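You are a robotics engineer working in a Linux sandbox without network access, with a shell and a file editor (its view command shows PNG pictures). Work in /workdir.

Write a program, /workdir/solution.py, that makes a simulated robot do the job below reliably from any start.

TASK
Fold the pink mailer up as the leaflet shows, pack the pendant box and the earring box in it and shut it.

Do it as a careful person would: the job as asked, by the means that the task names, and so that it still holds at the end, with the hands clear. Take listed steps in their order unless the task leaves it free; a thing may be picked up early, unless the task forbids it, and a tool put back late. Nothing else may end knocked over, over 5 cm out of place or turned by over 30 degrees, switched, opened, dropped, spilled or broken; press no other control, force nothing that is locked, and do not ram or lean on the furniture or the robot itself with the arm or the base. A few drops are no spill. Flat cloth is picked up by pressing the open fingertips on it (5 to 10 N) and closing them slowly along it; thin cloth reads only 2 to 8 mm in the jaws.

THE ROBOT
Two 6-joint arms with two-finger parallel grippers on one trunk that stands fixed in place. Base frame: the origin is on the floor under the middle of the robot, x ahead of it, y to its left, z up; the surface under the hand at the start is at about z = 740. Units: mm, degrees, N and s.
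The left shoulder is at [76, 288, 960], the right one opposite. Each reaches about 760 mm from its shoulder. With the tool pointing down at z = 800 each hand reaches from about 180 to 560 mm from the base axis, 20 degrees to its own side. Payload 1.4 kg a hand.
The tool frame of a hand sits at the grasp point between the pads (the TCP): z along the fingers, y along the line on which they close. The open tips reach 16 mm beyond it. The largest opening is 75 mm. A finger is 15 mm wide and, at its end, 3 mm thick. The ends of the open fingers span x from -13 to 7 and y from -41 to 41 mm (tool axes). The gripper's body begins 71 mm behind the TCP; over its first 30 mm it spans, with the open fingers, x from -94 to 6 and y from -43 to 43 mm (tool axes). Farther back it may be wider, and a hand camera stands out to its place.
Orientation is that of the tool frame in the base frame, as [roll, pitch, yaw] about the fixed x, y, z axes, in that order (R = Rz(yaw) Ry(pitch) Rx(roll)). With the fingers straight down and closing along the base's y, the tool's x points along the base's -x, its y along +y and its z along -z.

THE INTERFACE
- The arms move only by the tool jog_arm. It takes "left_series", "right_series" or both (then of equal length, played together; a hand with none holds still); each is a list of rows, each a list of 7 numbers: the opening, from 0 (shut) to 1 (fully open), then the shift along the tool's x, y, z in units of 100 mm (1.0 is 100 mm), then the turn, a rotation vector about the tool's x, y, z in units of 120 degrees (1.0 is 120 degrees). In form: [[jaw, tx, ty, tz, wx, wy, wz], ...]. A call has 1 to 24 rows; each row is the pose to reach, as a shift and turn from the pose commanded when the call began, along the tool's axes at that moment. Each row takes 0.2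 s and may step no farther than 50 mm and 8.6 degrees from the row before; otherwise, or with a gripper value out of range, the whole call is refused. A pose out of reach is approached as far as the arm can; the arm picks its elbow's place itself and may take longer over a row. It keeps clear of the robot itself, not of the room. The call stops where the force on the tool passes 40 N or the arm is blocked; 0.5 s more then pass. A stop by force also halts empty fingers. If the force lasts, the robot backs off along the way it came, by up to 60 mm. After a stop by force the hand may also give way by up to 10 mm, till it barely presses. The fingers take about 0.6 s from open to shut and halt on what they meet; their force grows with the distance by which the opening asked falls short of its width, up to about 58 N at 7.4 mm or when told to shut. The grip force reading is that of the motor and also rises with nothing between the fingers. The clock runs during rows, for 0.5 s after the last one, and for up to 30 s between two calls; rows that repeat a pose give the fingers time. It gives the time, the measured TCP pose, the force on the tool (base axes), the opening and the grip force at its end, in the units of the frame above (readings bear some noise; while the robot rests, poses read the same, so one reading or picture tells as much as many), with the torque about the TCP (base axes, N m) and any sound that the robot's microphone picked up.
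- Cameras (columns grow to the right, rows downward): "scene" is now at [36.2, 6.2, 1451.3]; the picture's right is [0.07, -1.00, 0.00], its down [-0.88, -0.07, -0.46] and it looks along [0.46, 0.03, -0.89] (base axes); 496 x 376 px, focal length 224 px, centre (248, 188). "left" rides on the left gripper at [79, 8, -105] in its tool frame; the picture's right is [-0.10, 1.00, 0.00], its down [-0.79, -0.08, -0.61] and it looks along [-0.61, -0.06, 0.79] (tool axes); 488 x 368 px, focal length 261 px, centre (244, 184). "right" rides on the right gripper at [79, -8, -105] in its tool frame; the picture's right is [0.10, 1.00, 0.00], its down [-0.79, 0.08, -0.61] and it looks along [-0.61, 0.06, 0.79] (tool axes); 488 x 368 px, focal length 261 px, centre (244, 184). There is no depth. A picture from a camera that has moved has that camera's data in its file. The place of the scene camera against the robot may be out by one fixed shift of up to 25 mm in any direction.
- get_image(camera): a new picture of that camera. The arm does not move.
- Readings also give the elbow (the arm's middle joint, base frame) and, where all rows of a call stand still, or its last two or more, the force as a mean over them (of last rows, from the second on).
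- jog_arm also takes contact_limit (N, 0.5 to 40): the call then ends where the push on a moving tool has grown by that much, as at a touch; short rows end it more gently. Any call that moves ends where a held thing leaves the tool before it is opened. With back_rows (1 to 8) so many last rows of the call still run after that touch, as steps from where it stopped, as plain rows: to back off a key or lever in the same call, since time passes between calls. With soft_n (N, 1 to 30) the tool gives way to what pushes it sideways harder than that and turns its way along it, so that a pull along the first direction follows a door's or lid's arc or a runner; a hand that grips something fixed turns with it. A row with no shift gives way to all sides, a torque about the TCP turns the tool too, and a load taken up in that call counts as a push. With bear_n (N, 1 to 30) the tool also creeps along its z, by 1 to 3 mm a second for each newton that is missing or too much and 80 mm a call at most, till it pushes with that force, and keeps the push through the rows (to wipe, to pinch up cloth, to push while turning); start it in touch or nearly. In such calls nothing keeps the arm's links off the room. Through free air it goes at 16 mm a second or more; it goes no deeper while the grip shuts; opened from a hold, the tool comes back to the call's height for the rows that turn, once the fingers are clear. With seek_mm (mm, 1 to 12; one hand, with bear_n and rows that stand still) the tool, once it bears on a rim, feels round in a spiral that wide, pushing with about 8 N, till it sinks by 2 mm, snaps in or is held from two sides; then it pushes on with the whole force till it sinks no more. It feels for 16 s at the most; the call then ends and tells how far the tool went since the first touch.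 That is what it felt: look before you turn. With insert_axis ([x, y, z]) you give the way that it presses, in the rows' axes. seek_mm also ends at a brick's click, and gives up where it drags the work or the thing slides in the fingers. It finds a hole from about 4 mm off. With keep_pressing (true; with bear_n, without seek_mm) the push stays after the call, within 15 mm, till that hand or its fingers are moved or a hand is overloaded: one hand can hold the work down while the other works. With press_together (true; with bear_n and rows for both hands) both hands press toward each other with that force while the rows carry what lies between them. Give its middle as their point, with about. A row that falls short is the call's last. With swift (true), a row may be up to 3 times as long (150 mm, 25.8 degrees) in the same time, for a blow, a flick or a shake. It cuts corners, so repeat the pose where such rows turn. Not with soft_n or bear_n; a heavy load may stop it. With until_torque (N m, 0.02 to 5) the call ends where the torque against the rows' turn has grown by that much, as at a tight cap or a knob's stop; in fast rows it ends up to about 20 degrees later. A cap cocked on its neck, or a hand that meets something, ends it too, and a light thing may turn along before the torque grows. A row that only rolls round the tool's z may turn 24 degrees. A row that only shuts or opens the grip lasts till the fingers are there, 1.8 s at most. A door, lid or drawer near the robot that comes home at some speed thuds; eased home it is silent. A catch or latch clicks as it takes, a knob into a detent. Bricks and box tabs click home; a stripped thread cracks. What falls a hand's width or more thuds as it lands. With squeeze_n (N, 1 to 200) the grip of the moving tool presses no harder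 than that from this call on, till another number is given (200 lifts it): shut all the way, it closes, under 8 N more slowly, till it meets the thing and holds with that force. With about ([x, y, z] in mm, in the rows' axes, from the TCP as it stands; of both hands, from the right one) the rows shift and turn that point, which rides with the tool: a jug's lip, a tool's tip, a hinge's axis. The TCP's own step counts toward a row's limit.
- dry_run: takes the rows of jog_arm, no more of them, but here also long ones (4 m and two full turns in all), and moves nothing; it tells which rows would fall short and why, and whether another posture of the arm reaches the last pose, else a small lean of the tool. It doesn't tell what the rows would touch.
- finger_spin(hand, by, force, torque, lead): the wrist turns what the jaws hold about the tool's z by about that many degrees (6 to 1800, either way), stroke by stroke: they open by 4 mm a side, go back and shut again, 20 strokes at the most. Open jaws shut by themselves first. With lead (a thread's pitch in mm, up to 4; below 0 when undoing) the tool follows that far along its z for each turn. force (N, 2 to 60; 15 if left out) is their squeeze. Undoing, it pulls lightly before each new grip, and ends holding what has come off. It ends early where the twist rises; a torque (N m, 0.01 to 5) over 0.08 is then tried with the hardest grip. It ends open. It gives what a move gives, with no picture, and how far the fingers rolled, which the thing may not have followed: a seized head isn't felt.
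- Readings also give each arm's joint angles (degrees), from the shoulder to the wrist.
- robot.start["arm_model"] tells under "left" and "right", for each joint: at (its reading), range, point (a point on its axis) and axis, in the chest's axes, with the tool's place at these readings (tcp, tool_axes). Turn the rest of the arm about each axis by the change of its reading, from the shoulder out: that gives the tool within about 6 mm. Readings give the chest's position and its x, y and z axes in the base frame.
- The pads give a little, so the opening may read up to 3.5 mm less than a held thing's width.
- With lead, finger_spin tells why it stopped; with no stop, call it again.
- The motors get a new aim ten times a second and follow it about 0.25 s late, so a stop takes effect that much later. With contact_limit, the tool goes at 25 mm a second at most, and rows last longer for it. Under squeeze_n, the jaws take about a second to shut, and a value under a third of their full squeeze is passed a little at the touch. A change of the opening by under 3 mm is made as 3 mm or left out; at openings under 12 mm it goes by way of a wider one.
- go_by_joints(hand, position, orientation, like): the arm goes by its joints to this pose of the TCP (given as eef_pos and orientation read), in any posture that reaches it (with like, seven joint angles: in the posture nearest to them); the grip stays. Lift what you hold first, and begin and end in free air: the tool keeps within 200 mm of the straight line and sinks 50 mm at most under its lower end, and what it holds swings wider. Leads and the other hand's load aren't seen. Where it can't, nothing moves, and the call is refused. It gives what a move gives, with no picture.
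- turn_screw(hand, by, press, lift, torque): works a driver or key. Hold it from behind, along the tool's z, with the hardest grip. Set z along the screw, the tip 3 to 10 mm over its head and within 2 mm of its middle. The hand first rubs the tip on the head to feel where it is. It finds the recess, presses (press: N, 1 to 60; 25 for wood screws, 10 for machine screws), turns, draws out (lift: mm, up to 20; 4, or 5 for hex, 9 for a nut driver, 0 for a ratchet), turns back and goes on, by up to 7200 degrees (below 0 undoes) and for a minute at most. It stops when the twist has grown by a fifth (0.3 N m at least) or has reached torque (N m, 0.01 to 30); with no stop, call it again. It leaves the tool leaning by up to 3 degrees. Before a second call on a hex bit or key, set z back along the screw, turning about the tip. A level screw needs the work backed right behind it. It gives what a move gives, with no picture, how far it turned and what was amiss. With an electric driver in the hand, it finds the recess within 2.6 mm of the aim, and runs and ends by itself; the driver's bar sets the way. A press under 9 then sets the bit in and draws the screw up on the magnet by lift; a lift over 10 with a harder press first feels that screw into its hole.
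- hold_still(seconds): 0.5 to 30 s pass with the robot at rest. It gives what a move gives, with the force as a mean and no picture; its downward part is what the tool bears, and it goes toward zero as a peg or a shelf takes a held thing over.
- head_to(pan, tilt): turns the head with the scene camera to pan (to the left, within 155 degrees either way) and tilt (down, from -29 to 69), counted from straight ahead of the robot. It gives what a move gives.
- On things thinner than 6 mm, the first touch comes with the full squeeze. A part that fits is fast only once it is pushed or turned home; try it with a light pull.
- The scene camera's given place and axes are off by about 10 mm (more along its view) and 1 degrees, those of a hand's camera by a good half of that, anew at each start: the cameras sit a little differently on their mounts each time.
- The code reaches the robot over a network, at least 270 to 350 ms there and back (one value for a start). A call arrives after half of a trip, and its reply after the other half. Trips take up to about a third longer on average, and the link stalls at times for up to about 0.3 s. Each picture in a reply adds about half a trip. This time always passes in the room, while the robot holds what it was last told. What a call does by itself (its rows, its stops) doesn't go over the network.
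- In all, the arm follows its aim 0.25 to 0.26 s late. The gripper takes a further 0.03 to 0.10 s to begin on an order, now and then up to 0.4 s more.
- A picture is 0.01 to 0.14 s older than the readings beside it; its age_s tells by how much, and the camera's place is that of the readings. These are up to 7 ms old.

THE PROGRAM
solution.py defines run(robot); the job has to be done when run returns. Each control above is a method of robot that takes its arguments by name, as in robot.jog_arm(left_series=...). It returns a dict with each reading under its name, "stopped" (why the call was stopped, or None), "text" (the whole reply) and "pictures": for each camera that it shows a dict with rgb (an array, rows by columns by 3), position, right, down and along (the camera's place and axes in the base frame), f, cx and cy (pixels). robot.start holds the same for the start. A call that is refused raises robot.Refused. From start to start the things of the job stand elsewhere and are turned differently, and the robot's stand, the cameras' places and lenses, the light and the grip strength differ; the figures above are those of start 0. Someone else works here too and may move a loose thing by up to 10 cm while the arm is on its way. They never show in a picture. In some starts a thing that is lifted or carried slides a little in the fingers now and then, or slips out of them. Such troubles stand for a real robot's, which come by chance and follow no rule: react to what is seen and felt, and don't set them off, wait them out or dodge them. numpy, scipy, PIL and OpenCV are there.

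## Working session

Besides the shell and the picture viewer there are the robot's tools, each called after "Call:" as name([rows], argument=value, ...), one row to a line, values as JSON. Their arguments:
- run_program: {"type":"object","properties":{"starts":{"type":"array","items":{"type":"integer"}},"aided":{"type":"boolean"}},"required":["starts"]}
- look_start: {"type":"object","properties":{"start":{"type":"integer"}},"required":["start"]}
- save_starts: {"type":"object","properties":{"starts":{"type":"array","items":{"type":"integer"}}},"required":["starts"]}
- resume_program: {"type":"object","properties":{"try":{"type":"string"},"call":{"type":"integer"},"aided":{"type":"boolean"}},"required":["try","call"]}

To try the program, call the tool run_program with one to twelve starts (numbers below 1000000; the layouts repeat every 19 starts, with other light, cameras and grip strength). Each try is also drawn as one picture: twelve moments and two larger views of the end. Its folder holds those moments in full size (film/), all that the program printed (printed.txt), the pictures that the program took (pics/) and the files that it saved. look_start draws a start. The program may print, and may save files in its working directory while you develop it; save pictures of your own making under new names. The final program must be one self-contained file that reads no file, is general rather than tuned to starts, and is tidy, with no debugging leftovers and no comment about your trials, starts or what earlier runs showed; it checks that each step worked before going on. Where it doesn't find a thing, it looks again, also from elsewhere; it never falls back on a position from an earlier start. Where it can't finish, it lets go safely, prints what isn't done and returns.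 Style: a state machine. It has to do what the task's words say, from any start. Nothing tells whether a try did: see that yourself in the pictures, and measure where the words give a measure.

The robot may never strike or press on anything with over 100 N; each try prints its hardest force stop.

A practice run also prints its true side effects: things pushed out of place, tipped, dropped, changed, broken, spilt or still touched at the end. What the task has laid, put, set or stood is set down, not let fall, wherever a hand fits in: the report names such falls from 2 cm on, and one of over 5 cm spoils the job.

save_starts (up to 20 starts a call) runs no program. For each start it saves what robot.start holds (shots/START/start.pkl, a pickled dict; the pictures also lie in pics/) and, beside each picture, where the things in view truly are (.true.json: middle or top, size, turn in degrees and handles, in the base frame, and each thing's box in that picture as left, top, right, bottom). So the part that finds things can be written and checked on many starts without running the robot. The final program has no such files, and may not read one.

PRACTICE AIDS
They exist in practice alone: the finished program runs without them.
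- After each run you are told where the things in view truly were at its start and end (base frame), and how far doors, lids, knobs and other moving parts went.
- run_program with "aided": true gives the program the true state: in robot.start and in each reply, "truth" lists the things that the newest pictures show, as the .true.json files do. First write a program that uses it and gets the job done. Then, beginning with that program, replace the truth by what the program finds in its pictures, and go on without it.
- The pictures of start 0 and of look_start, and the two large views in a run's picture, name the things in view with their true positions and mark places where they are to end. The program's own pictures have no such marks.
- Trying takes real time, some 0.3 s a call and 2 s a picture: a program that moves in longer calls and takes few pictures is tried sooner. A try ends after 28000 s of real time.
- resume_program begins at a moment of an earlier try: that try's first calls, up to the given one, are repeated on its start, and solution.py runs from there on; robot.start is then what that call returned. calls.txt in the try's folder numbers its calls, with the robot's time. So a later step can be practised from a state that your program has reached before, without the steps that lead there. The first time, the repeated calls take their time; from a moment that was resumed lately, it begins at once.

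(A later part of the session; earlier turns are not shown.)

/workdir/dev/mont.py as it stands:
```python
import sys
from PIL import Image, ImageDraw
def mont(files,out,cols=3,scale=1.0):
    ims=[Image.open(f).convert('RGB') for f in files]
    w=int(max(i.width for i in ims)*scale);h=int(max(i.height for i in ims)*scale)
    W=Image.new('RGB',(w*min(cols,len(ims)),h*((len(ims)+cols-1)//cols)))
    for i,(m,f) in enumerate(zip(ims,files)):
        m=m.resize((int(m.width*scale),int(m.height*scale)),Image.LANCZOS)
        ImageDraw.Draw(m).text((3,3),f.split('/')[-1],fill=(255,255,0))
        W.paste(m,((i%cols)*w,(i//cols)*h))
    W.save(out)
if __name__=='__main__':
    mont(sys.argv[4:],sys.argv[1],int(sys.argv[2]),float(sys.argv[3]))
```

```bash
cd /workdir; cat > dev/kin.py <<'E'
import math
import numpy as np
from scipy.spatial.transform import Rotation as Rot
def rpy(o): return Rot.from_euler('xyz',o,degrees=True).as_matrix()
def rot(axis,deg):
    a=np.asarray(axis,float); a=a/np.linalg.norm(a); t=math.radians(deg)
    K=np.array([[0,-a[2],a[1]],[a[2],0,-a[0]],[-a[1],a[0],0]])
    return np.eye(3)+math.sin(t)*K+(1-math.cos(t))*K@K
EX,EY,EZ=np.eye(3)
DOWN=np.diag([-1.,1,-1])
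def Rx(a): return rot(EX,a)
def Ry(a): return rot(EY,a)
def Rz(a): return rot(EZ,a)
SIDE={'left':1,'right':-1}
LO=np.array([-148,-88,2,-88,2,-118.]); HI=np.array([173,118,175,88,178,118.])
UPPER,FORE,FORE_OFF,LINK4=264.0,252.24,13.755,73.95
WRIST=np.array([-44.,0,-166.3])
def fk(h,q,full=False):
    s=SIDE[h]; az=math.radians(-s*q[0]); r=np.array([math.cos(az),math.sin(az),0]); n=np.cross(EZ,r)
    d=lambda a: r*math.sin(math.radians(a))+EZ*math.cos(math.radians(a))
    sh=np.array([60,300.*s,960])+20*r; el=sh+UPPER*d(q[1]); j4=el+FORE*d(q[1]+q[2]-FORE_OFF)
    z=d(q[1]+q[2]+q[3]); w=j4+LINK4*z; er=np.cross(z,n)
    R=rot(er,s*(q[4]-90))@np.column_stack([-er,n,z])@Rz(-s*q[5])
    p=w-R@WRIST
    return (p,R,sh,el,j4,w,er) if full else (p,R)
def ik(h,p,R):
    s=SIDE[h]; w=p+R@WRIST-[60,300.*s,960]
    az=math.atan2(w[1],w[0]); r=np.array([math.cos(az),math.sin(az),0]); n=np.array([-r[1],r[0],0])
    tz=R[:,2]; z=tz-n*(tz@n); z=z/np.linalg.norm(z); er=np.cross(z,n)
    a5=math.degrees(math.atan2(np.cross(z,tz)@er,z@tz))
    M=(rot(er,a5)@np.column_stack([-er,n,z])).T@R
    q6=-s*math.degrees(math.atan2(M[1,0],M[0,0]))
    j=w-LINK4*z-20*r; a,b=j@r,j[2]; L=math.hypot(a,b)
    c=(L*L-UPPER**2-FORE**2)/(2*UPPER*FORE)
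    if abs(c)>1: return None
    e=math.acos(c)
    q2=math.degrees(math.atan2(a,b)-math.atan2(FORE*math.sin(e),UPPER+FORE*c)); q3=math.degrees(e)+FORE_OFF
    q4=(math.degrees(math.atan2(z@r,z[2]))-q2-q3+180)%360-180
    return np.array([-s*math.degrees(az),q2,q3,q4,90+s*a5,q6])
def margin(h,p,R):
    q=ik(h,p,R)
    if q is None: return -99.
    return float(min((q-LO).min(),(HI-q).min(),q[2]-FORE_OFF-8))
E
python3 - <<'E'
import sys; sys.path.insert(0,'dev')
from kin import *
import pickle
np.set_printoptions(precision=1,suppress=True)
for s in (0,4):
  d=pickle.load(open(f'shots/{s}/start.pkl','rb'))
  for h in SIDE:
    print(ik(h,np.array(d[h+'_eef_pos']),rpy(d[h+'_orientation'])),d[h+'_joint angles'])
print(ik('left',np.array([557.0, 201.9, 999.5]),rpy([-179.7, 44.8, -179.8])),[13.4, 22.0, 0.0, 82.4, 31.6, 99.2, 9.7])
print(ik('left',np.array([400-22.3,160.5,830]),Rx(-45)@DOWN),[3.6, 31.5, 0.0, 112.2, 30.8, 45.7, 5.3])
q=ik('right',np.array([400,-200,900]),Rz(90)@Ry(-50)@DOWN); print(q,[0.0, 18.0, 0.0, 107.6, 53.7, 40.2, -89.0],fk('right',q)[0])
E
```

```text
[35.2 23.3 82.6 74.  90.2 35.2] [35.2, 23.3, 0.0, 82.6, 73.9, 90.2, 35.2]
[20.9 20.4 86.8 72.7 89.7 20.8] [20.9, 20.4, 0.0, 86.7, 72.8, 89.8, 20.8]
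[-18.    6.6 104.4  69.   90.6 -18. ] [-18.0, 6.6, 0.0, 104.4, 69.0, 90.7, -18.0]
[-48.8   3.2 102.8  73.2  90.7 -48.7] [-48.9, 3.2, 0.0, 102.8, 73.2, 90.7, -48.8]
[13.3 22.  82.5 31.5 99.2  9.7] [13.4, 22.0, 0.0, 82.4, 31.6, 99.2, 9.7]
[  3.5  32.9 110.4  33.3  45.1   4.9] [3.6, 31.5, 0.0, 112.2, 30.8, 45.7, 5.3]
[  0.1  19.  106.8  53.9  40.  -89.8] [0.0, 18.0, 0.0, 107.6, 53.7, 40.2, -89.0] [ 400. -200.  900.]
```

```bash
cd /workdir; cat > dev/lib1.py <<'E'
import pickle, time
np.set_printoptions(precision=1,suppress=True,linewidth=200)
TIP=np.array([-2.,0,16])
def rvec(R): return np.degrees(Rot.from_matrix(R).as_rotvec())
def interp(a,b,step=40,ang=8):
    rv=rvec(a[1].T@b[1]); 
    n=int(max(1,np.ceil(np.linalg.norm(b[0]-a[0])/step-1e-6),np.ceil(np.linalg.norm(rv)/ang-1e-6)))
    return [(a[0]+(b[0]-a[0])*k/n,a[1]@Rot.from_rotvec(np.radians(rv)*k/n).as_matrix()) for k in range(1,n+1)]
class Bot:
    """poses are of the finger tip"""
    def __init__(s,robot):
        s.r=robot; s.last=robot.start; s.log=[]; s.T={}
        s.cmd={h:s.meas(h) for h in SIDE}
        s.jaw={h:min(1,max(0,s.last[h+'_opening']/75)) for h in SIDE}
        s.note(robot.start); s.M=np.eye(3); s.c=np.zeros(3)
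    def note(s,r):
        for t in r.get('truth') or []: s.T[t['name'].replace('pink mailer ','')]=t
    def frame(s):
        m=s.T['pink mailer']; s.M=Rz(m['yaw']+90); s.c=np.array([*m['centre'][:2],740.])
    def W(s,p,R): return s.c+s.M@np.array(p,float), s.M@R
    def L(s,p): return s.M.T@(p-s.c)
    def meas(s,h):
        R=rpy(s.last[h+'_orientation']); return np.array(s.last[h+'_eef_pos'],float)+R@TIP,R
    def path(s,h,poses,jaw=None,step=38,ang=8,hold=0,quiet=False,**kw):
        if jaw is not None: s.jaw[h]=jaw
        W=[];a=s.cmd[h]
        for b in poses: W+=interp(a,b,step,ang); a=b
        for p,R in W:
            if margin(h,p-R@TIP,R)<0: raise RuntimeError(f'unreachable {h} {p} {ik(h,p-R@TIP,R)}')
        W+=[W[-1]]*hold
        while W:
            c,W=W[:24],W[24:]
            pa,Ra=s.cmd[h]; pa=pa-Ra@TIP
            rows=[[s.jaw[h],*(Ra.T@(q-Q@TIP-pa)/100),*(rvec(Ra.T@Q)/120)] for q,Q in c]
            s.last=s.r.jog_arm(**{h+'_series':[[float(x) for x in r] for r in rows]},**kw)
            s.cmd[h]=c[-1]
            if s.last['stopped']:
                print('STOP',s.last['stopped']); s.cmd[h]=s.meas(h); break
            tx=[l for l in s.last['text'].split('\n') if not l.startswith(('left','right','time','chest','head'))]
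            if tx: print('TEXT',tx)
        m=s.meas(h)
        if not quiet: print(f"{s.last['time']:.0f}",h[0],'cmd',s.L(a[0]),'err',s.M.T@(m[0]-a[0]),'rot',s.M.T@rvec(m[1]@a[1].T),'F',s.M.T@s.last[h+'_ft_force'],'op',s.last[h+'_opening'])
        return s.last
    def go(s,h,p,R=None,**kw):
        return s.path(h,[s.W(p,s.M.T@s.cmd[h][1] if R is None else R)],**kw)
    def pic(s,c,show=None):
        r=s.r.get_image(camera=c); s.log.append((c,r,s.last,dict(s.cmd))); s.note(r)
        if show is not None:
            now={t['name'].replace('pink mailer ',''):t for t in r.get('truth') or []}
            print('   truth',{k:t['now'] for k,t in now.items() if 'now' in t and (abs(t['now'])>.5 or k in show)},*[(s.L(np.array(t['centre'])),t['yaw'],t['tilt']) for k,t in now.items() if k=='pink mailer'])
        return r
    def save(s): pickle.dump(s.log,open('log.pkl','wb'))
E
cat > dev/e1.py <<'E'
def run(robot):
    b=Bot(robot); b.frame()
    try: exp(b)
    finally: b.save()
def exp(b):
    print(b.r.dry_run(left_series=[[1,0,0,0,0,0,0],[1,-5,0,0,0,0,0]])['text'])
    RR=Rx(30)@Rz(90)@DOWN
    b.go('right',[0,-30,120],RR,jaw=0)
    b.pic('right',[])
    for z in (20,12,8,4,0,-4,-8,-12): b.go('right',[10,-30,z])
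    b.pic('right',[])
    RL=Ry(-25)@Rz(-90)@DOWN
    b.go('left',[-135,50,100],RL,jaw=0)
    b.pic('left',[])
    for z in (20,12,8,4,0,-4): b.go('left',[-135,50,z])
    b.pic('left',[])
    for x in (-125,-120,-115,-110,-105): b.go('left',[x,50,-3])
    b.pic('left',['front wall'])
    for z in (3,8,14,20): b.go('left',[-105,50,z]); b.pic('left',['front wall'])
    for x,z in ((-95,25),(-80,35),(-60,40)): b.go('left',[x,50,z]); b.pic('left',['front wall'])
    b.go('left',[-120,50,30]); b.pic('left',['front wall'])
    b.r.hold_still(seconds=10); b.pic('left',['front wall'])
    b.go('left',[-40,50,35]); b.pic('left',['front wall']); b.pic('scene',[])
    b.go('left',[-120,50,30]); b.pic('left',['front wall'])
    b.r.hold_still(seconds=10); b.pic('left',['front wall'])
E
cat dev/kin.py dev/lib1.py dev/e1.py > solution.py
```

```text
(no output)
```

Call:
run_program(starts=[4], aided=true)

```text
start 4: the program ran to its end; ended at 70 s after 52 calls; force stops 0; side effects: mailer is still touched; picture: runs/004_start4/film.png
truly, at the start (base frame, mm): pink mailer middle [424.0, -25.0, 741.0], turned -105.0 degrees; pendant box middle [517.0, -282.0, 757.0], turned -56.0 degrees; pink mailer inside top [428.0, -26.0, 743.0], turned -105.0 degrees; earring box middle [430.0, -341.0, 757.0], turned -56.0 degrees; pink mailer left inner wall middle [472.0, 158.0, 741.0], turned to 0.0 degrees (shut 90.0, open 0.0); pink mailer left front ear middle [370.0, 101.0, 741.0], turned to -0.0 degrees (shut 90.0, open 0.0); pink mailer left wall top middle [463.0, 125.0, 741.0], turned to 0.0 degrees (shut 90.0, open 0.0); pink mailer left outer wall middle [454.0, 91.0, 741.0], turned to -0.0 degrees (shut 90.0, open 0.0); order board middle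 [476.0, -310.0, 744.0], turned -56.0 degrees; pink mailer right inner wall middle [376.0, -208.0, 741.0], turned to 0.0 degrees (shut 90.0, open 0.0); pink mailer right wall top middle [384.0, -175.0, 741.0], turned to 0.0 degrees (shut 90.0, open 0.0); pink mailer front wall middle [341.0, -3.0, 741.0], turned to 0.0 degrees (shut 90.0, open 0.0)
truly, at the end (base frame, mm): pink mailer middle [430.0, -23.0, 741.0], turned -107.0 degrees; pendant box middle [517.0, -282.0, 757.0], turned -56.0 degrees; pink mailer inside top [434.0, -24.0, 743.0], turned -107.0 degrees; earring box middle [430.0, -341.0, 757.0], turned -56.0 degrees; pink mailer front wall middle [348.0, 2.0, 742.0], turned to 0.0 degrees (shut 90.0, open 0.0); pink mailer right outer wall middle [396.0, -138.0, 741.0], turned to 0.0 degrees (shut 90.0, open 0.0); pink mailer left front ear middle [380.0, 105.0, 742.0], turned to -0.0 degrees (shut 90.0, open 0.0); pink mailer back wall middle [512.0, -47.0, 741.0], turned to 0.0 degrees (shut 90.0, open 0.0); pink mailer right back ear middle [480.0, -151.0, 742.0], turned to 0.0 degrees (shut 90.0, open 0.0); pink mailer right wall top middle [386.0, -171.0, 742.0], turned to -0.0 degrees (shut 90.0, open 0.0); pink mailer right front ear middle [318.0, -103.0, 742.0], turned to 0.0 degrees (shut 90.0, open 0.0); pink mailer right inner wall middle [376.0, -204.0, 742.0], turned to -0.0 degrees (shut 90.0, open 0.0); pink mailer left outer wall middle [464.0, 92.0, 741.0], turned to 0.0 degrees (shut 90.0, open 0.0); pink mailer lid middle [592.0, -71.0, 742.0], turned to -0.0 degrees (shut 90.0, open 0.0); pink mailer right lid wing middle [564.0, -167.0, 742.0], turned to 0.0 degrees (shut 90.0, open 0.0); pink mailer left wall top middle [474.0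, 126.0, 742.0], turned to 0.0 degrees (shut 90.0, open 0.0)
truly, parts that move: pink mailer left inner wall turns from 90 (shut) to 0 (open) degrees: 0 at the start, 0 to 0 on the way, 0 at the end; pink mailer left front ear turns from 90 (shut) to 0 (open) degrees: -0 at the start, -0 to -0 on the way, -0 at the end; pink mailer left wall top turns from 90 (shut) to 0 (open) degrees: 0 at the start, 0 to 0 on the way, 0 at the end; pink mailer left outer wall turns from 90 (shut) to 0 (open) degrees: -0 at the start, -0 to 0.1 on the way, 0 at the end; pink mailer right inner wall turns from 90 (shut) to 0 (open) degrees: 0 at the start, 0 to 0 on the way, -0 at the end; pink mailer right wall top turns from 90 (shut) to 0 (open) degrees: 0 at the start, 0 to 0 on the way, -0 at the end; pink mailer front wall turns from 90 (shut) to 0 (open) degrees: 0 at the start, 0 to 0 on the way, 0 at the end; pink mailer right outer wall turns from 90 (shut) to 0 (open) degrees: -0 at the start, -0 to -0 on the way, 0 at the end
 op 0.0
24 l cmd [-135.   50.   -4.] err [ 0.2 -1.4  6.8] rot [ 0.3 -0.4 -0.1] F [-3.3  1.6  7. ] op 0.0
   truth {} (array([0.7, 1.2, 1. ]), -105.0, 0)
26 l cmd [-125.   50.   -3.] err [-8.   0.5  5.6] rot [ 1.2  0.5 -0.5] F [-8.8 -0.4  6.4] op 0.0
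27 l cmd [-120.   50.   -3.] err [-12.7   0.9   5.4] rot [ 1.5  1.6 -0.7] F [-9.8  0.1 11.5] op 0.0
28 l cmd [-115.   50.   -3.] err [-17.1   1.3   5.2] rot [ 1.6  2.4 -0.8] F [-12.1  -0.8  14.6] op 0.0
29 l cmd [-110.   50.   -3.] err [-21.7   1.4   5.1] rot [ 1.8  3.6 -1. ] F [-11.2  -1.2  13.8] op 0.0
30 l cmd [-105.   50.   -3.] err [-26.    1.5   5.1] rot [ 2.   4.5 -1.1] F [-10.6  -0.6  14.2] op 0.0
   truth {'front wall': 0.0} (array([0.7, 1.2, 1. ]), -105.0, 0)
32 l cmd [-105.   50.    3.] err [-9.6  2.9  1.5] rot [0.4 2.1 0. ] F [-3.   2.   4.4] op 0.0
   truth {'front wall': -0.0} (array([5.3, 3.5, 1. ]), -107.0, 0)
33 l cmd [-105.   50.    8.] err [-9.4  2.6 -3. ] rot [0.4 2.  0. ] F [-2.2  0.6  1.7] op 0.0
   truth {'front wall': -0.0} (array([5.3, 3.5, 1. ]), -107.0, 0)
35 l cmd [-105.   50.   14.] err [-7.4  1.9 -5.5] rot [ 0.4  1.5 -0.1] F [ 1.6 -1.4 -2. ] op 0.0
   truth {'front wall': 0.0} (array([5.3, 3.5, 1. ]), -107.0, 0)
36 l cmd [-105.   50.   20.] err [-3.7  0.1 -5. ] rot [-0.1  0.7 -0.2] F [-0.2  0.4 -0.8] op 0.0
   truth {'front wall': 0.0} (array([5.3, 3.5, 1. ]), -107.0, 0)
38 l cmd [-95.  50.  25.] err [-1.9  0.4 -2.8] rot [ 0.   0.3 -0.1] F [-0.5  0.8 -0.5] op 0.0
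   truth {'front wall': 0.0} (array([5.3, 3.5, 1. ]), -107.0, 0)
39 l cmd [-80.  50.  35.] err [-0.9 -0.1 -1.6] rot [ 0.1 -0.1 -0. ] F [-1.4  1.7  0.2] op 0.0
   truth {'front wall': 0.0} (array([5.3, 3.5, 1. ]), -107.0, 0)
41 l cmd [-60.  50.  40.] err [-0.3 -0.9  2.2] rot [ 0.  -0.5  0.1] F [-2.9  1.6  0.4] op 0.0
   truth {'front wall': 0.0} (array([5.3, 3.5, 1. ]), -107.0, 0)
43 l cmd [-120.   50.   30.] err [ 1.4 -0.2 -1.7] rot [0.2 0.4 0. ] F [ 3.3 -2.6 -2.7] op 0.0
   truth {'front wall': 0.0} (array([5.3, 3.5, 1. ]), -107.0, 0)
   truth {'front wall': 0.0} (array([5.3, 3.5, 1. ]), -107.0, 0)
56 l cmd [-40.  50.  35.] err [ 0.5 -0.3  2. ] rot [ 0.1 -0.3 -0. ] F [-3.9  2.2  1.7] op 0.0
   truth {'front wall': 0.0} (array([5.3, 3.5, 1. ]), -107.0, 0)
   truth {} (array([5.3, 3.5, 1. ]), -107.0, 0)
58 l cmd [-120.   50.   30.] err [ 2.9  0.8 -2.5] rot [0.3 0.5 0. ] F [ 2.6 -1.8 -0.6] op 0.0
   truth {'front wall': 0.0} (array([5.3, 3.5, 1. ]), -107.0, 0)
   truth {'front wall': 0.0} (array([5.3, 3.5, 1. ]), -107.0, 0)
```

```bash
cd /workdir; head -32 runs/004_start4/printed.txt; cd runs/004_start4/pics; ls *.png | tr '\n' ' '; cd /workdir; python3 dev/mont.py v/a.png 4 1 $(ls runs/004_start4/pics/*.png | sed -n '4,10p;16p')
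```

```text
left hand would fall short: row 2 (row 2: joint 4 at its end (1 is at the shoulder); short by 331.0 mm and 0.0 degrees; no clear posture reaches the last pose from here)
4 r cmd [  0. -30. 120.] err [-2.3 -2.5  2. ] rot [-0.2 -0.2 -0.6] F [1.9 3.  0.4] op 0.0
   truth {} (array([0., 0., 1.]), -105.0, 0)
6 r cmd [ 10. -30.  20.] err [-1.7  1.7  2.9] rot [ 0.2 -0.4 -0.2] F [-0.4 -0.   1.4] op 0.0
7 r cmd [ 10. -30.  12.] err [-1.5  0.4  1.1] rot [ 0.  -0.3 -0.2] F [0.4 1.5 1.2] op 0.0
8 r cmd [ 10. -30.   8.] err [-1.3  0.7  3.5] rot [-0.  -0.3 -0.2] F [-2.  -1.7  2.5] op 0.0
9 r cmd [ 10. -30.   4.] err [-1.3  0.7  7.1] rot [-0.  -0.3 -0.2] F [-3.  -3.1  4.2] op 0.0
10 r cmd [ 10. -30.   0.] err [-1.5  1.2 10.8] rot [ 0.2 -0.1 -0.2] F [-1.4 -1.9  5.2] op 0.0
11 r cmd [ 10. -30.  -4.] err [-1.5  1.2 14.5] rot [ 0.2 -0.1 -0.2] F [-3.3 -2.3  7.4] op 0.0
12 r cmd [ 10. -30.  -8.] err [-1.9  1.1 18. ] rot [ 0.3 -0.1 -0.2] F [-2.8 -3.4  9.9] op 0.0
13 r cmd [ 10. -30. -12.] err [-1.9  2.7 22. ] rot [ 0.7  0.3 -0. ] F [-1.5 -3.2 11.3] op 0.0
   truth {} (array([1. , 0.3, 1. ]), -105.0, 0)
17 l cmd [-135.   50.  100.] err [-1.5  3.2  0.4] rot [0.1 0.3 0.3] F [-3.2  4.3  0.7] op 0.0
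   truth {} (array([1. , 0.3, 1. ]), -105.0, 0)
19 l cmd [-135.   50.   20.] err [ 0.7 -0.6  2.9] rot [-0.3 -0.1  0.2] F [ 1.2 -0.1  1.9] op 0.0
20 l cmd [-135.   50.   12.] err [-0.1 -1.1  2.4] rot [-0.2  0.   0. ] F [-0.4  3.4  2.5] op 0.0
21 l cmd [-135.   50.    8.] err [-0.  -0.5  2. ] rot [-0.1  0.1  0.1] F [0.3 0.3 0.4] op 0.0
22 l cmd [-135.   50.    4.] err [ 0.6 -0.7  2.1] rot [-0.2 -0.   0.1] F [-0.5  0.9  0.2] op 0.0
23 l cmd [-135.   50.    0.] err [ 1.  -0.7  3.2] rot [-0.2 -0.   0.1] F [-1.1  0.5  3.3] op 0.0
24 l cmd [-135.   50.   -4.] err [ 0.2 -1.4  6.8] rot [ 0.3 -0.4 -0.1] F [-3.3  1.6  7. ] op 0.0
   truth {} (array([0.7, 1.2, 1. ]), -105.0, 0)
26 l cmd [-125.   50.   -3.] err [-8.   0.5  5.6] rot [ 1.2  0.5 -0.5] F [-8.8 -0.4  6.4] op 0.0
27 l cmd [-120.   50.   -3.] err [-12.7   0.9   5.4] rot [ 1.5  1.6 -0.7] F [-9.8  0.1 11.5] op 0.0
28 l cmd [-115.   50.   -3.] err [-17.1   1.3   5.2] rot [ 1.6  2.4 -0.8] F [-12.1  -0.8  14.6] op 0.0
29 l cmd [-110.   50.   -3.] err [-21.7   1.4   5.1] rot [ 1.8  3.6 -1. ] F [-11.2  -1.2  13.8] op 0.0
30 l cmd [-105.   50.   -3.] err [-26.    1.5   5.1] rot [ 2.   4.5 -1.1] F [-10.6  -0.6  14.2] op 0.0
   truth {'front wall': 0.0} (array([0.7, 1.2, 1. ]), -105.0, 0)
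32 l cmd [-105.   50.    3.] err [-9.6  2.9  1.5] rot [0.4 2.1 0. ] F [-3.   2.   4.4] op 0.0
   truth {'front wall': -0.0} (array([5.3, 3.5, 1. ]), -107.0, 0)
33 l cmd [-105.   50.    8.] err [-9.4  2.6 -3. ] rot [0.4 2.  0. ] F [-2.2  0.6  1.7] op 0.0
   truth {'front wall': -0.0} (array([5.3, 3.5, 1. ]), -107.0, 0)
35 l cmd [-105.   50.   14.] err [-7.4  1.9 -5.5] rot [ 0.4  1.5 -0.1] F [ 1.6 -1.4 -2. ] op 0.0
000_left.png 000_right.png 000_scene.png 003_right.png 014_right.png 017_left.png 025_left.png 032_left.png 034_left.png 037_left.png 039_left.png 041_left.png 043_left.png 046_left.png 048_left.png 050_left.png 053_left.png 055_left.png 056_scene.png 058_left.png 061_left.png 
```

View /workdir/v/a.png

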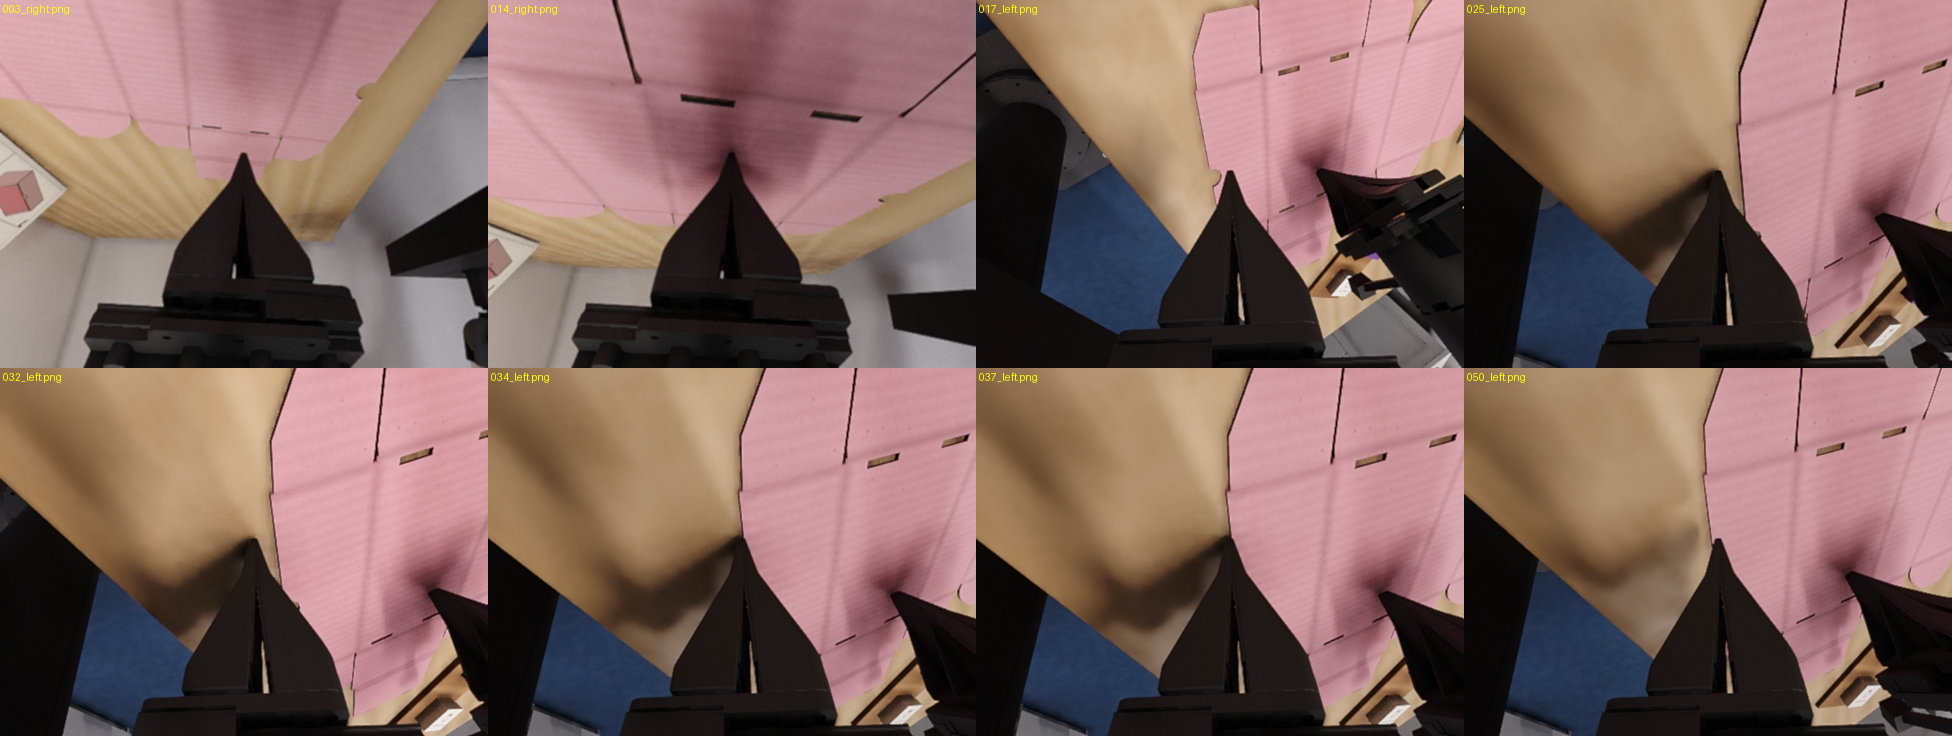

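```bash
cd /workdir; cat > dev/e1.py <<'E'
def run(robot):
    b=Bot(robot); b.frame()
    try: exp(b)
    finally: b.save()
def exp(b):
    R0=Rz(-90)@DOWN
    b.go('left',[-88,40,60],Ry(-3)@R0,jaw=1)
    b.pic('left',[])
    for z in (15,5,-5,-15): b.go('left',[-88,40,z])
    b.pic('left',[])
    b.go('left',[-88,40,-15],jaw=0,squeeze_n=5,hold=6); print(b.last['left_finger_force'])
    b.pic('left',['front wall'])
    w=b.last['left_opening']
    A=np.array([-88+w/2,40,-15])
    for a in (4,10,20,30,40):
        b.go('left',A+Ry(a)@[-w/2,0,0],Ry(a)@R0,ang=3); b.pic('left',['front wall'])
    b.pic('scene',[])
    b.go('left',b.L(b.cmd['left'][0]),jaw=1,hold=3); b.pic('left',['front wall'])
    b.go('left',[-70,40,100],R0); b.pic('left',['front wall'])
    b.r.hold_still(seconds=10); b.pic('left',['front wall'])
E
cat dev/kin.py dev/lib1.py dev/e1.py > solution.py
```

```text
(no output)
```

Call:
run_program(starts=[4], aided=true)

```text
start 4: the program crashed; ended at 23 s after 15 calls; force stops 0; side effects: mailer front is still touched; picture: runs/005_start4/film.png
truly, at the start (base frame, mm): pink mailer middle [424.0, -25.0, 741.0], turned -105.0 degrees; pendant box middle [517.0, -282.0, 757.0], turned -56.0 degrees; pink mailer inside top [428.0, -26.0, 743.0], turned -105.0 degrees; earring box middle [430.0, -341.0, 757.0], turned -56.0 degrees; pink mailer left inner wall middle [472.0, 158.0, 741.0], turned to 0.0 degrees (shut 90.0, open 0.0); pink mailer left front ear middle [370.0, 101.0, 741.0], turned to -0.0 degrees (shut 90.0, open 0.0); pink mailer left wall top middle [463.0, 125.0, 741.0], turned to 0.0 degrees (shut 90.0, open 0.0); pink mailer left outer wall middle [454.0, 91.0, 741.0], turned to -0.0 degrees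 (shut 90.0, open 0.0); order board middle [476.0, -310.0, 744.0], turned -56.0 degrees; pink mailer right inner wall middle [376.0, -208.0, 741.0], turned to 0.0 degrees (shut 90.0, open 0.0); pink mailer right wall top middle [384.0, -175.0, 741.0], turned to 0.0 degrees (shut 90.0, open 0.0); pink mailer front wall middle [341.0, -3.0, 741.0], turned to 0.0 degrees (shut 90.0, open 0.0)
truly, at the end (base frame, mm): pink mailer middle [415.0, -22.0, 742.0], turned -104.0 degrees; pendant box middle [517.0, -282.0, 757.0], turned -56.0 degrees; pink mailer inside top [418.0, -23.0, 743.0], turned -104.0 degrees; earring box middle [430.0, -341.0, 757.0], turned -56.0 degrees; pink mailer front wall middle [332.0, -2.0, 742.0], turned to 0.0 degrees (shut 90.0, open 0.0); pink mailer left front ear middle [359.0, 103.0, 742.0], turned to 0.0 degrees (shut 90.0, open 0.0); pink mailer left outer wall middle [443.0, 94.0, 742.0], turned to 0.0 degrees (shut 90.0, open 0.0); pink mailer left wall top middle [452.0, 128.0, 742.0], turned to -0.0 degrees (shut 90.0, open 0.0); pink mailer back wall middle [498.0, -43.0, 742.0], turned to -0.0 degrees (shut 90.0, open 0.0); pink mailer left inner wall middle [460.0, 161.0, 742.0], turned to -0.0 degrees (shut 90.0, open 0.0); pink mailer left back ear middle [522.0, 63.0, 742.0], turned to 0.0 degrees (shut 90.0, open 0.0); pink mailer right front ear middle [307.0, -108.0, 742.0], turned to 0.0 degrees (shut 90.0, open 0.0); pink mailer right outer wall middle [386.0, -139.0, 742.0], turned to 0.0 degrees (shut 90.0, open 0.0); pink mailer right wall top middle [378.0, -173.0, 742.0], turned to 0.0 degrees (shut 90.0, open 0.0); pink mailer right back ear middle [470.0, -148.0, 742.0], turned to 0.0 degrees (shut 90.0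, open 0.0); pink mailer lid middle [579.0, -63.0, 742.0], turned to 0.0 degrees (shut 90.0, open 0.0)
truly, parts that move: pink mailer left inner wall turns from 90 (shut) to 0 (open) degrees: 0 at the start, 0 to 0 on the way, -0 at the end; pink mailer left front ear turns from 90 (shut) to 0 (open) degrees: -0 at the start, -0 to -0 on the way, 0 at the end; pink mailer left wall top turns from 90 (shut) to 0 (open) degrees: 0 at the start, 0 to 0 on the way, -0 at the end; pink mailer left outer wall turns from 90 (shut) to 0 (open) degrees: -0 at the start, -0 to 0.1 on the way, 0 at the end; pink mailer right inner wall turns from 90 (shut) to 0 (open) degrees: 0 at the start, 0 to 0 on the way, 0 at the end; pink mailer right wall top turns from 90 (shut) to 0 (open) degrees: 0 at the start, 0 to 0 on the way, 0 at the end; pink mailer front wall turns from 90 (shut) to 0 (open) degrees: 0 at the start, 0 to 6.5 on the way, 0 at the end; pink mailer right front ear turns from 90 (shut) to 0 (open) degrees: -0 at the start, -0 to -0 on the way, 0 at the end
4 l cmd [-88.  40.  60.] err [-3.   2.2  1.7] rot [-0.1  0.1  0.5] F [-4.4  2.4  0.8] op 75.1
   truth {} (array([0., 0., 1.]), -105.0, 0)
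5 l cmd [-88.  40.  15.] err [-0.1  0.3  2.1] rot [-0.3 -0.3  0.2] F [0.1 0.1 0.5] op 75.1
6 l cmd [-88.  40.   5.] err [-0.2  0.3  2. ] rot [-0.2 -0.1  0.1] F [-0.1 -0.2  0.8] op 75.1
7 l cmd [-88.  40.  -5.] err [-0.   0.1  7.7] rot [-0.2 -0.2  0.1] F [-0.8  0.8  4.5] op 75.1
8 l cmd [-88.  40. -15.] err [-0.3  0.2 17.1] rot [-0.2 -0.2  0.2] F [-2.6  1.1  8.1] op 75.1
   truth {} (array([0., 0., 1.]), -105.0, 0)
16 l cmd [-88.  40. -15.] err [-0.3  0.9 16.9] rot [ 0.3 -0.1  0.3] F [-3.2  2.   9. ] op 66.0
3.7
   truth {'front wall': 0.2} (array([-1.9, -0.5,  2. ]), -105.0, 0)
18 l cmd [-87.9  40.  -12.7] err [-0.8  0.8 17.6] rot [ 1.1 -0.6  0.4] F [-3.4  1.   6.9] op 62.6
   truth {'front wall': 6.5} (array([-1. , -0.3,  1. ]), -105.0, 0)
20 l cmd [-87.5  40.   -9.3] err [ 2.1  0.6 16.9] rot [ 0.5 -0.8  0.2] F [-2.4  0.9  7.5] op 52.4
   truth {'front wall': 0.1} (array([-2.9, -0.8,  2. ]), -104.0, 0)
23 l cmd [-86.   40.   -3.7] err [ 5.8 -1.2 10.6] rot [ 0.2 -1.6 -0.3] F [ 0.6 -0.2  0.6] op 15.6
   truth {'front wall': 0.1} (array([-9.2, -0.4,  2. ]), -104.0, 0)
Traceback (most recent call last):
  File "solution.py", line 98, in run
    try: exp(b)
         ~~~^^^
  File "solution.py", line 111, in exp
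    b.go('left',A+Ry(a)@[-w/2,0,0],Ry(a)@R0,ang=3); b.pic('left',['front wall'])
    ~~~~^^^^^^^^^^^^^^^^^^^^^^^^^^^^^^^^^^^^^^^^^^
  File "solution.py", line 88, in go
    return s.path(h,[s.W(p,s.M.T@s.cmd[h][1] if R is None else R)],**kw)
           ~~~~~~^^^^^^^^^^^^^^^^^^^^^^^^^^^^^^^^^^^^^^^^^^^^^^^^^^^^^^^
  File "solution.py", line 72, in path
    if margin(h,p-R@TIP,R)<0: raise RuntimeError(f'unreachable {h} {p} {ik(h,p-R@TIP,R)}')
                              ^^^^^^^^^^^^^^^^^^^^^^^^^^^^^^^^^^^^^^^^^^^^^^^^^^^^^^^^^^^^
RuntimeError: unreachable left [353.6  35.3 741.5] [ 41.6  80.4  32.2  94.7  77.1 -66.6]
```

```bash
cd /workdir; R=$(ls -d runs/* | tail -1); head -12 $R/printed.txt; python3 dev/mont.py v/a.png 4 1 $(ls $R/pics/*.png | sed -n '4,15p')
```

```text
4 l cmd [-88.  40.  60.] err [-3.   2.2  1.7] rot [-0.1  0.1  0.5] F [-4.4  2.4  0.8] op 75.1
   truth {} (array([0., 0., 1.]), -105.0, 0)
5 l cmd [-88.  40.  15.] err [-0.1  0.3  2.1] rot [-0.3 -0.3  0.2] F [0.1 0.1 0.5] op 75.1
6 l cmd [-88.  40.   5.] err [-0.2  0.3  2. ] rot [-0.2 -0.1  0.1] F [-0.1 -0.2  0.8] op 75.1
7 l cmd [-88.  40.  -5.] err [-0.   0.1  7.7] rot [-0.2 -0.2  0.1] F [-0.8  0.8  4.5] op 75.1
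8 l cmd [-88.  40. -15.] err [-0.3  0.2 17.1] rot [-0.2 -0.2  0.2] F [-2.6  1.1  8.1] op 75.1
   truth {} (array([0., 0., 1.]), -105.0, 0)
16 l cmd [-88.  40. -15.] err [-0.3  0.9 16.9] rot [ 0.3 -0.1  0.3] F [-3.2  2.   9. ] op 66.0
3.7
   truth {'front wall': 0.2} (array([-1.9, -0.5,  2. ]), -105.0, 0)
18 l cmd [-87.9  40.  -12.7] err [-0.8  0.8 17.6] rot [ 1.1 -0.6  0.4] F [-3.4  1.   6.9] op 62.6
   truth {'front wall': 6.5} (array([-1. , -0.3,  1. ]), -105.0, 0)
```

View /workdir/v/a.png

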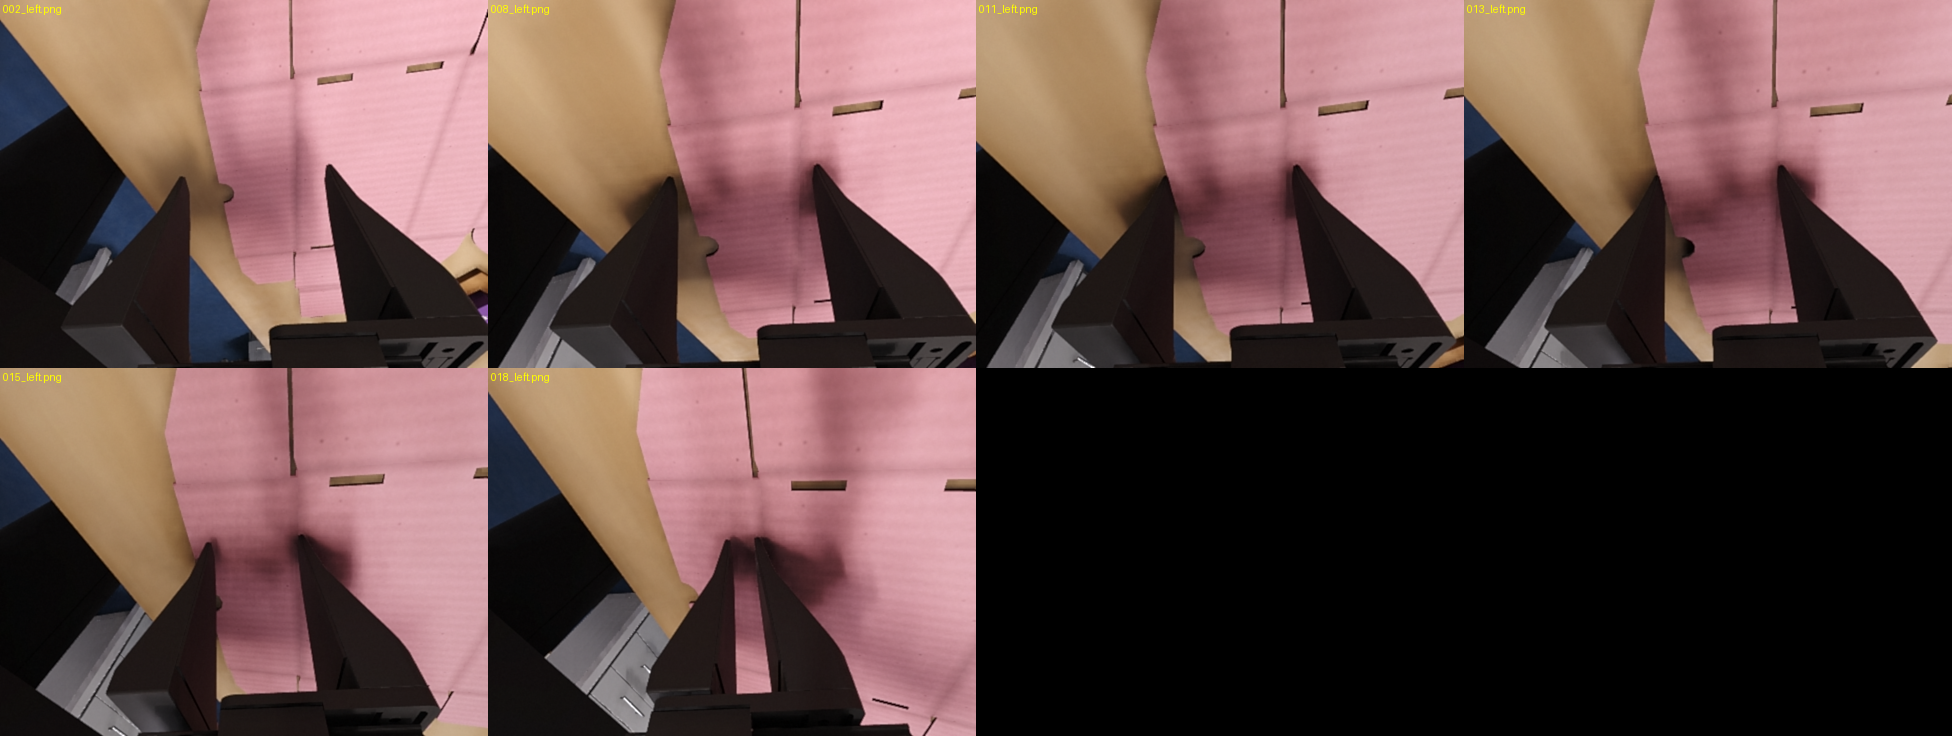

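```bash
cd /workdir; cat > dev/e1.py <<'E'
def run(robot):
    b=Bot(robot); b.frame()
    try: exp(b)
    finally: b.save()
def exp(b):
    RR=Rx(38)@Rz(90)@DOWN
    b.go('right',[0,-60,80],RR,jaw=1)
    b.go('right',[0,-60,12]); b.go('right',[0,-60,-25])
    R0=Ry(-10)@Rz(-90)@DOWN
    off=Ry(-10)@np.array([37.5,0,0])
    def B(x,z): return np.array([x,55,z])+off
    b.go('left',B(-124,60),R0,jaw=1)
    b.go('left',B(-124,10)); b.go('left',B(-124,-2))
    b.pic('left',[])
    b.go('left',B(-108,-2))
    b.pic('left',['front wall'])
    def arc(a,r=52): return B(-54-r*np.cos(np.radians(a)),r*np.sin(np.radians(a))+2)
    b.path('left',[b.W(arc(a),R0) for a in (5,15,25,35)])
    b.pic('left',['front wall'])
    b.path('left',[b.W(arc(a),R0) for a in (45,55)])
    b.pic('left',['front wall'])
    b.go('left',B(-125,45)); b.pic('left',['front wall'])
    b.r.hold_still(seconds=10); b.pic('left',['front wall'])
E
cat dev/kin.py dev/lib1.py dev/e1.py > solution.py
cat > dev/last.sh <<'E'
#!/bin/bash
# usage: last.sh [sed range of pics] [cols] [scale]
cd /workdir; R=$(ls -d runs/* | sort -V | tail -1); echo $R
python3 dev/mont.py v/a.png ${2:-4} ${3:-1} $(ls $R/pics/*.png | sort -V | sed -n "${1:-4,15p}")
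E
chmod +x dev/last.sh
```

```text
(no output)
```

Call:
run_program(starts=[4], aided=true)

```text
start 4: the program ran to its end; ended at 31 s after 17 calls; force stops 0; side effects: mailer is still touched; picture: runs/006_start4/film.png
truly, at the start (base frame, mm): pink mailer middle [424.0, -25.0, 741.0], turned -105.0 degrees; pendant box middle [517.0, -282.0, 757.0], turned -56.0 degrees; pink mailer inside top [428.0, -26.0, 743.0], turned -105.0 degrees; earring box middle [430.0, -341.0, 757.0], turned -56.0 degrees; pink mailer left inner wall middle [472.0, 158.0, 741.0], turned to 0.0 degrees (shut 90.0, open 0.0); pink mailer left front ear middle [370.0, 101.0, 741.0], turned to -0.0 degrees (shut 90.0, open 0.0); pink mailer left wall top middle [463.0, 125.0, 741.0], turned to 0.0 degrees (shut 90.0, open 0.0); pink mailer left outer wall middle [454.0, 91.0, 741.0], turned to -0.0 degrees (shut 90.0, open 0.0); order board middle [476.0, -310.0, 744.0], turned -56.0 degrees; pink mailer right inner wall middle [376.0, -208.0, 741.0], turned to 0.0 degrees (shut 90.0, open 0.0); pink mailer right wall top middle [384.0, -175.0, 741.0], turned to 0.0 degrees (shut 90.0, open 0.0); pink mailer front wall middle [341.0, -3.0, 741.0], turned to 0.0 degrees (shut 90.0, open 0.0)
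truly, at the end (base frame, mm): pink mailer middle [433.0, -12.0, 741.0], turned -105.0 degrees; pendant box middle [517.0, -282.0, 757.0], turned -56.0 degrees; pink mailer inside top [436.0, -13.0, 743.0], turned -105.0 degrees; earring box middle [430.0, -341.0, 757.0], turned -56.0 degrees; pink mailer right outer wall middle [402.0, -128.0, 742.0], turned to 0.0 degrees (shut 90.0, open 0.0); pink mailer right wall top middle [394.0, -162.0, 742.0], turned to -0.0 degrees (shut 90.0, open 0.0); pink mailer front wall middle [350.0, 10.0, 742.0], turned to 0.1 degrees (shut 90.0, open 0.0); pink mailer right back ear middle [487.0, -138.0, 742.0], turned to 0.1 degrees (shut 90.0, open 0.0); pink mailer left front ear middle [378.0, 114.0, 742.0], turned to -0.0 degrees (shut 90.0, open 0.0); pink mailer right front ear middle [324.0, -96.0, 742.0], turned to 0.1 degrees (shut 90.0, open 0.0); pink mailer back wall middle [515.0, -33.0, 742.0], turned to -0.0 degrees (shut 90.0, open 0.0); pink mailer right inner wall middle [385.0, -195.0, 742.0], turned to -0.0 degrees (shut 90.0, open 0.0); pink mailer left outer wall middle [463.0, 104.0, 742.0], turned to 0.1 degrees (shut 90.0, open 0.0); pink mailer left wall top middle [472.0, 138.0, 742.0], turned to -0.0 degrees (shut 90.0, open 0.0); pink mailer right lid wing middle [571.0, -152.0, 742.0], turned to 0.0 degrees (shut 90.0, open 0.0); pink mailer left inner wall middle [480.0, 171.0, 742.0], turned to -0.0 degrees (shut 90.0, open 0.0)
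truly, parts that move: pink mailer left inner wall turns from 90 (shut) to 0 (open) degrees: 0 at the start, 0 to 0 on the way, -0 at the end; pink mailer left front ear turns from 90 (shut) to 0 (open) degrees: -0 at the start, -0 to -0 on the way, -0 at the end; pink mailer left wall top turns from 90 (shut) to 0 (open) degrees: 0 at the start, 0 to 0 on the way, -0 at the end; pink mailer left outer wall turns from 90 (shut) to 0 (open) degrees: -0 at the start, -0 to 0.2 on the way, 0.1 at the end; pink mailer right inner wall turns from 90 (shut) to 0 (open) degrees: 0 at the start, 0 to 0 on the way, -0 at the end; pink mailer right wall top turns from 90 (shut) to 0 (open) degrees: 0 at the start, 0 to 0 on the way, -0 at the end; pink mailer front wall turns from 90 (shut) to 0 (open) degrees: 0 at the start, 0 to 0.1 on the way, 0.1 at the end; pink mailer right outer wall turns from 90 (shut) to 0 (open) degrees: -0 at the start, -0 to 0.1 on the way, 0 at the end
4 r cmd [  0. -60.  80.] err [-1.6 -3.   1.1] rot [-0.3 -0.1 -0.7] F [-4.5 -1.6  0.3] op 75.1
5 r cmd [  0. -60.  12.] err [0.6 0.4 3. ] rot [-0.  -0.4 -0.3] F [ 0.7 -0.   2. ] op 75.1
6 r cmd [  0. -60. -25.] err [ 7.5 12.1 35.4] rot [ 4.  -0.5 -0.1] F [-2.2 -8.9 22. ] op 75.1
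9 l cmd [-87.1  55.   66.5] err [-1.3  2.8  0.7] rot [-0.   0.2  0.7] F [-3.2  2.9 -0.4] op 75.1
11 l cmd [-87.1  55.   16.5] err [1.4 1.  1.9] rot [ 0.  -0.3  0.3] F [ 2.1 -1.7 -0.2] op 75.1
12 l cmd [-87.1  55.    4.5] err [1.3 0.7 3.3] rot [ 0.1 -0.2  0.2] F [0.5 0.1 3.7] op 75.1
   truth {} (array([ 5.1, 11.7,  1. ]), -105.0, 0)
13 l cmd [-71.1  55.    4.5] err [-12.3   2.5   1.8] rot [ 0.9  1.9 -0.2] F [-5.   0.9  3.3] op 75.1
   truth {'front wall': 0.1} (array([ 5.1, 11.7,  1. ]), -105.0, 0)
15 l cmd [-59.7  55.   38.3] err [-3.8  0.3 -3.5] rot [0.2 0.4 0. ] F [-0.1 -0.1 -0.8] op 75.1
   truth {'front wall': 0.1} (array([ 5.1, 11.7,  1. ]), -105.0, 0)
17 l cmd [-46.9  55.   51.1] err [-0.8 -0.3  1.3] rot [-0.  -0.2 -0.1] F [-2.2  1.   0.1] op 75.1
   truth {'front wall': 0.1} (array([ 5.1, 11.7,  1. ]), -105.0, 0)
19 l cmd [-88.1  55.   51.5] err [4.7 0.7 0.5] rot [ 0.1 -0.8  0.2] F [ 3.1 -1.  -0.4] op 75.1
   truth {'front wall': 0.1} (array([ 4.4, 14.6,  1. ]), -105.0, 0)
   truth {'front wall': 0.1} (array([ 5.3, 14.9,  1. ]), -105.0, 0)
```

```bash
cd /workdir; dev/last.sh 4,15p 3
```

```text
runs/006_start4
```

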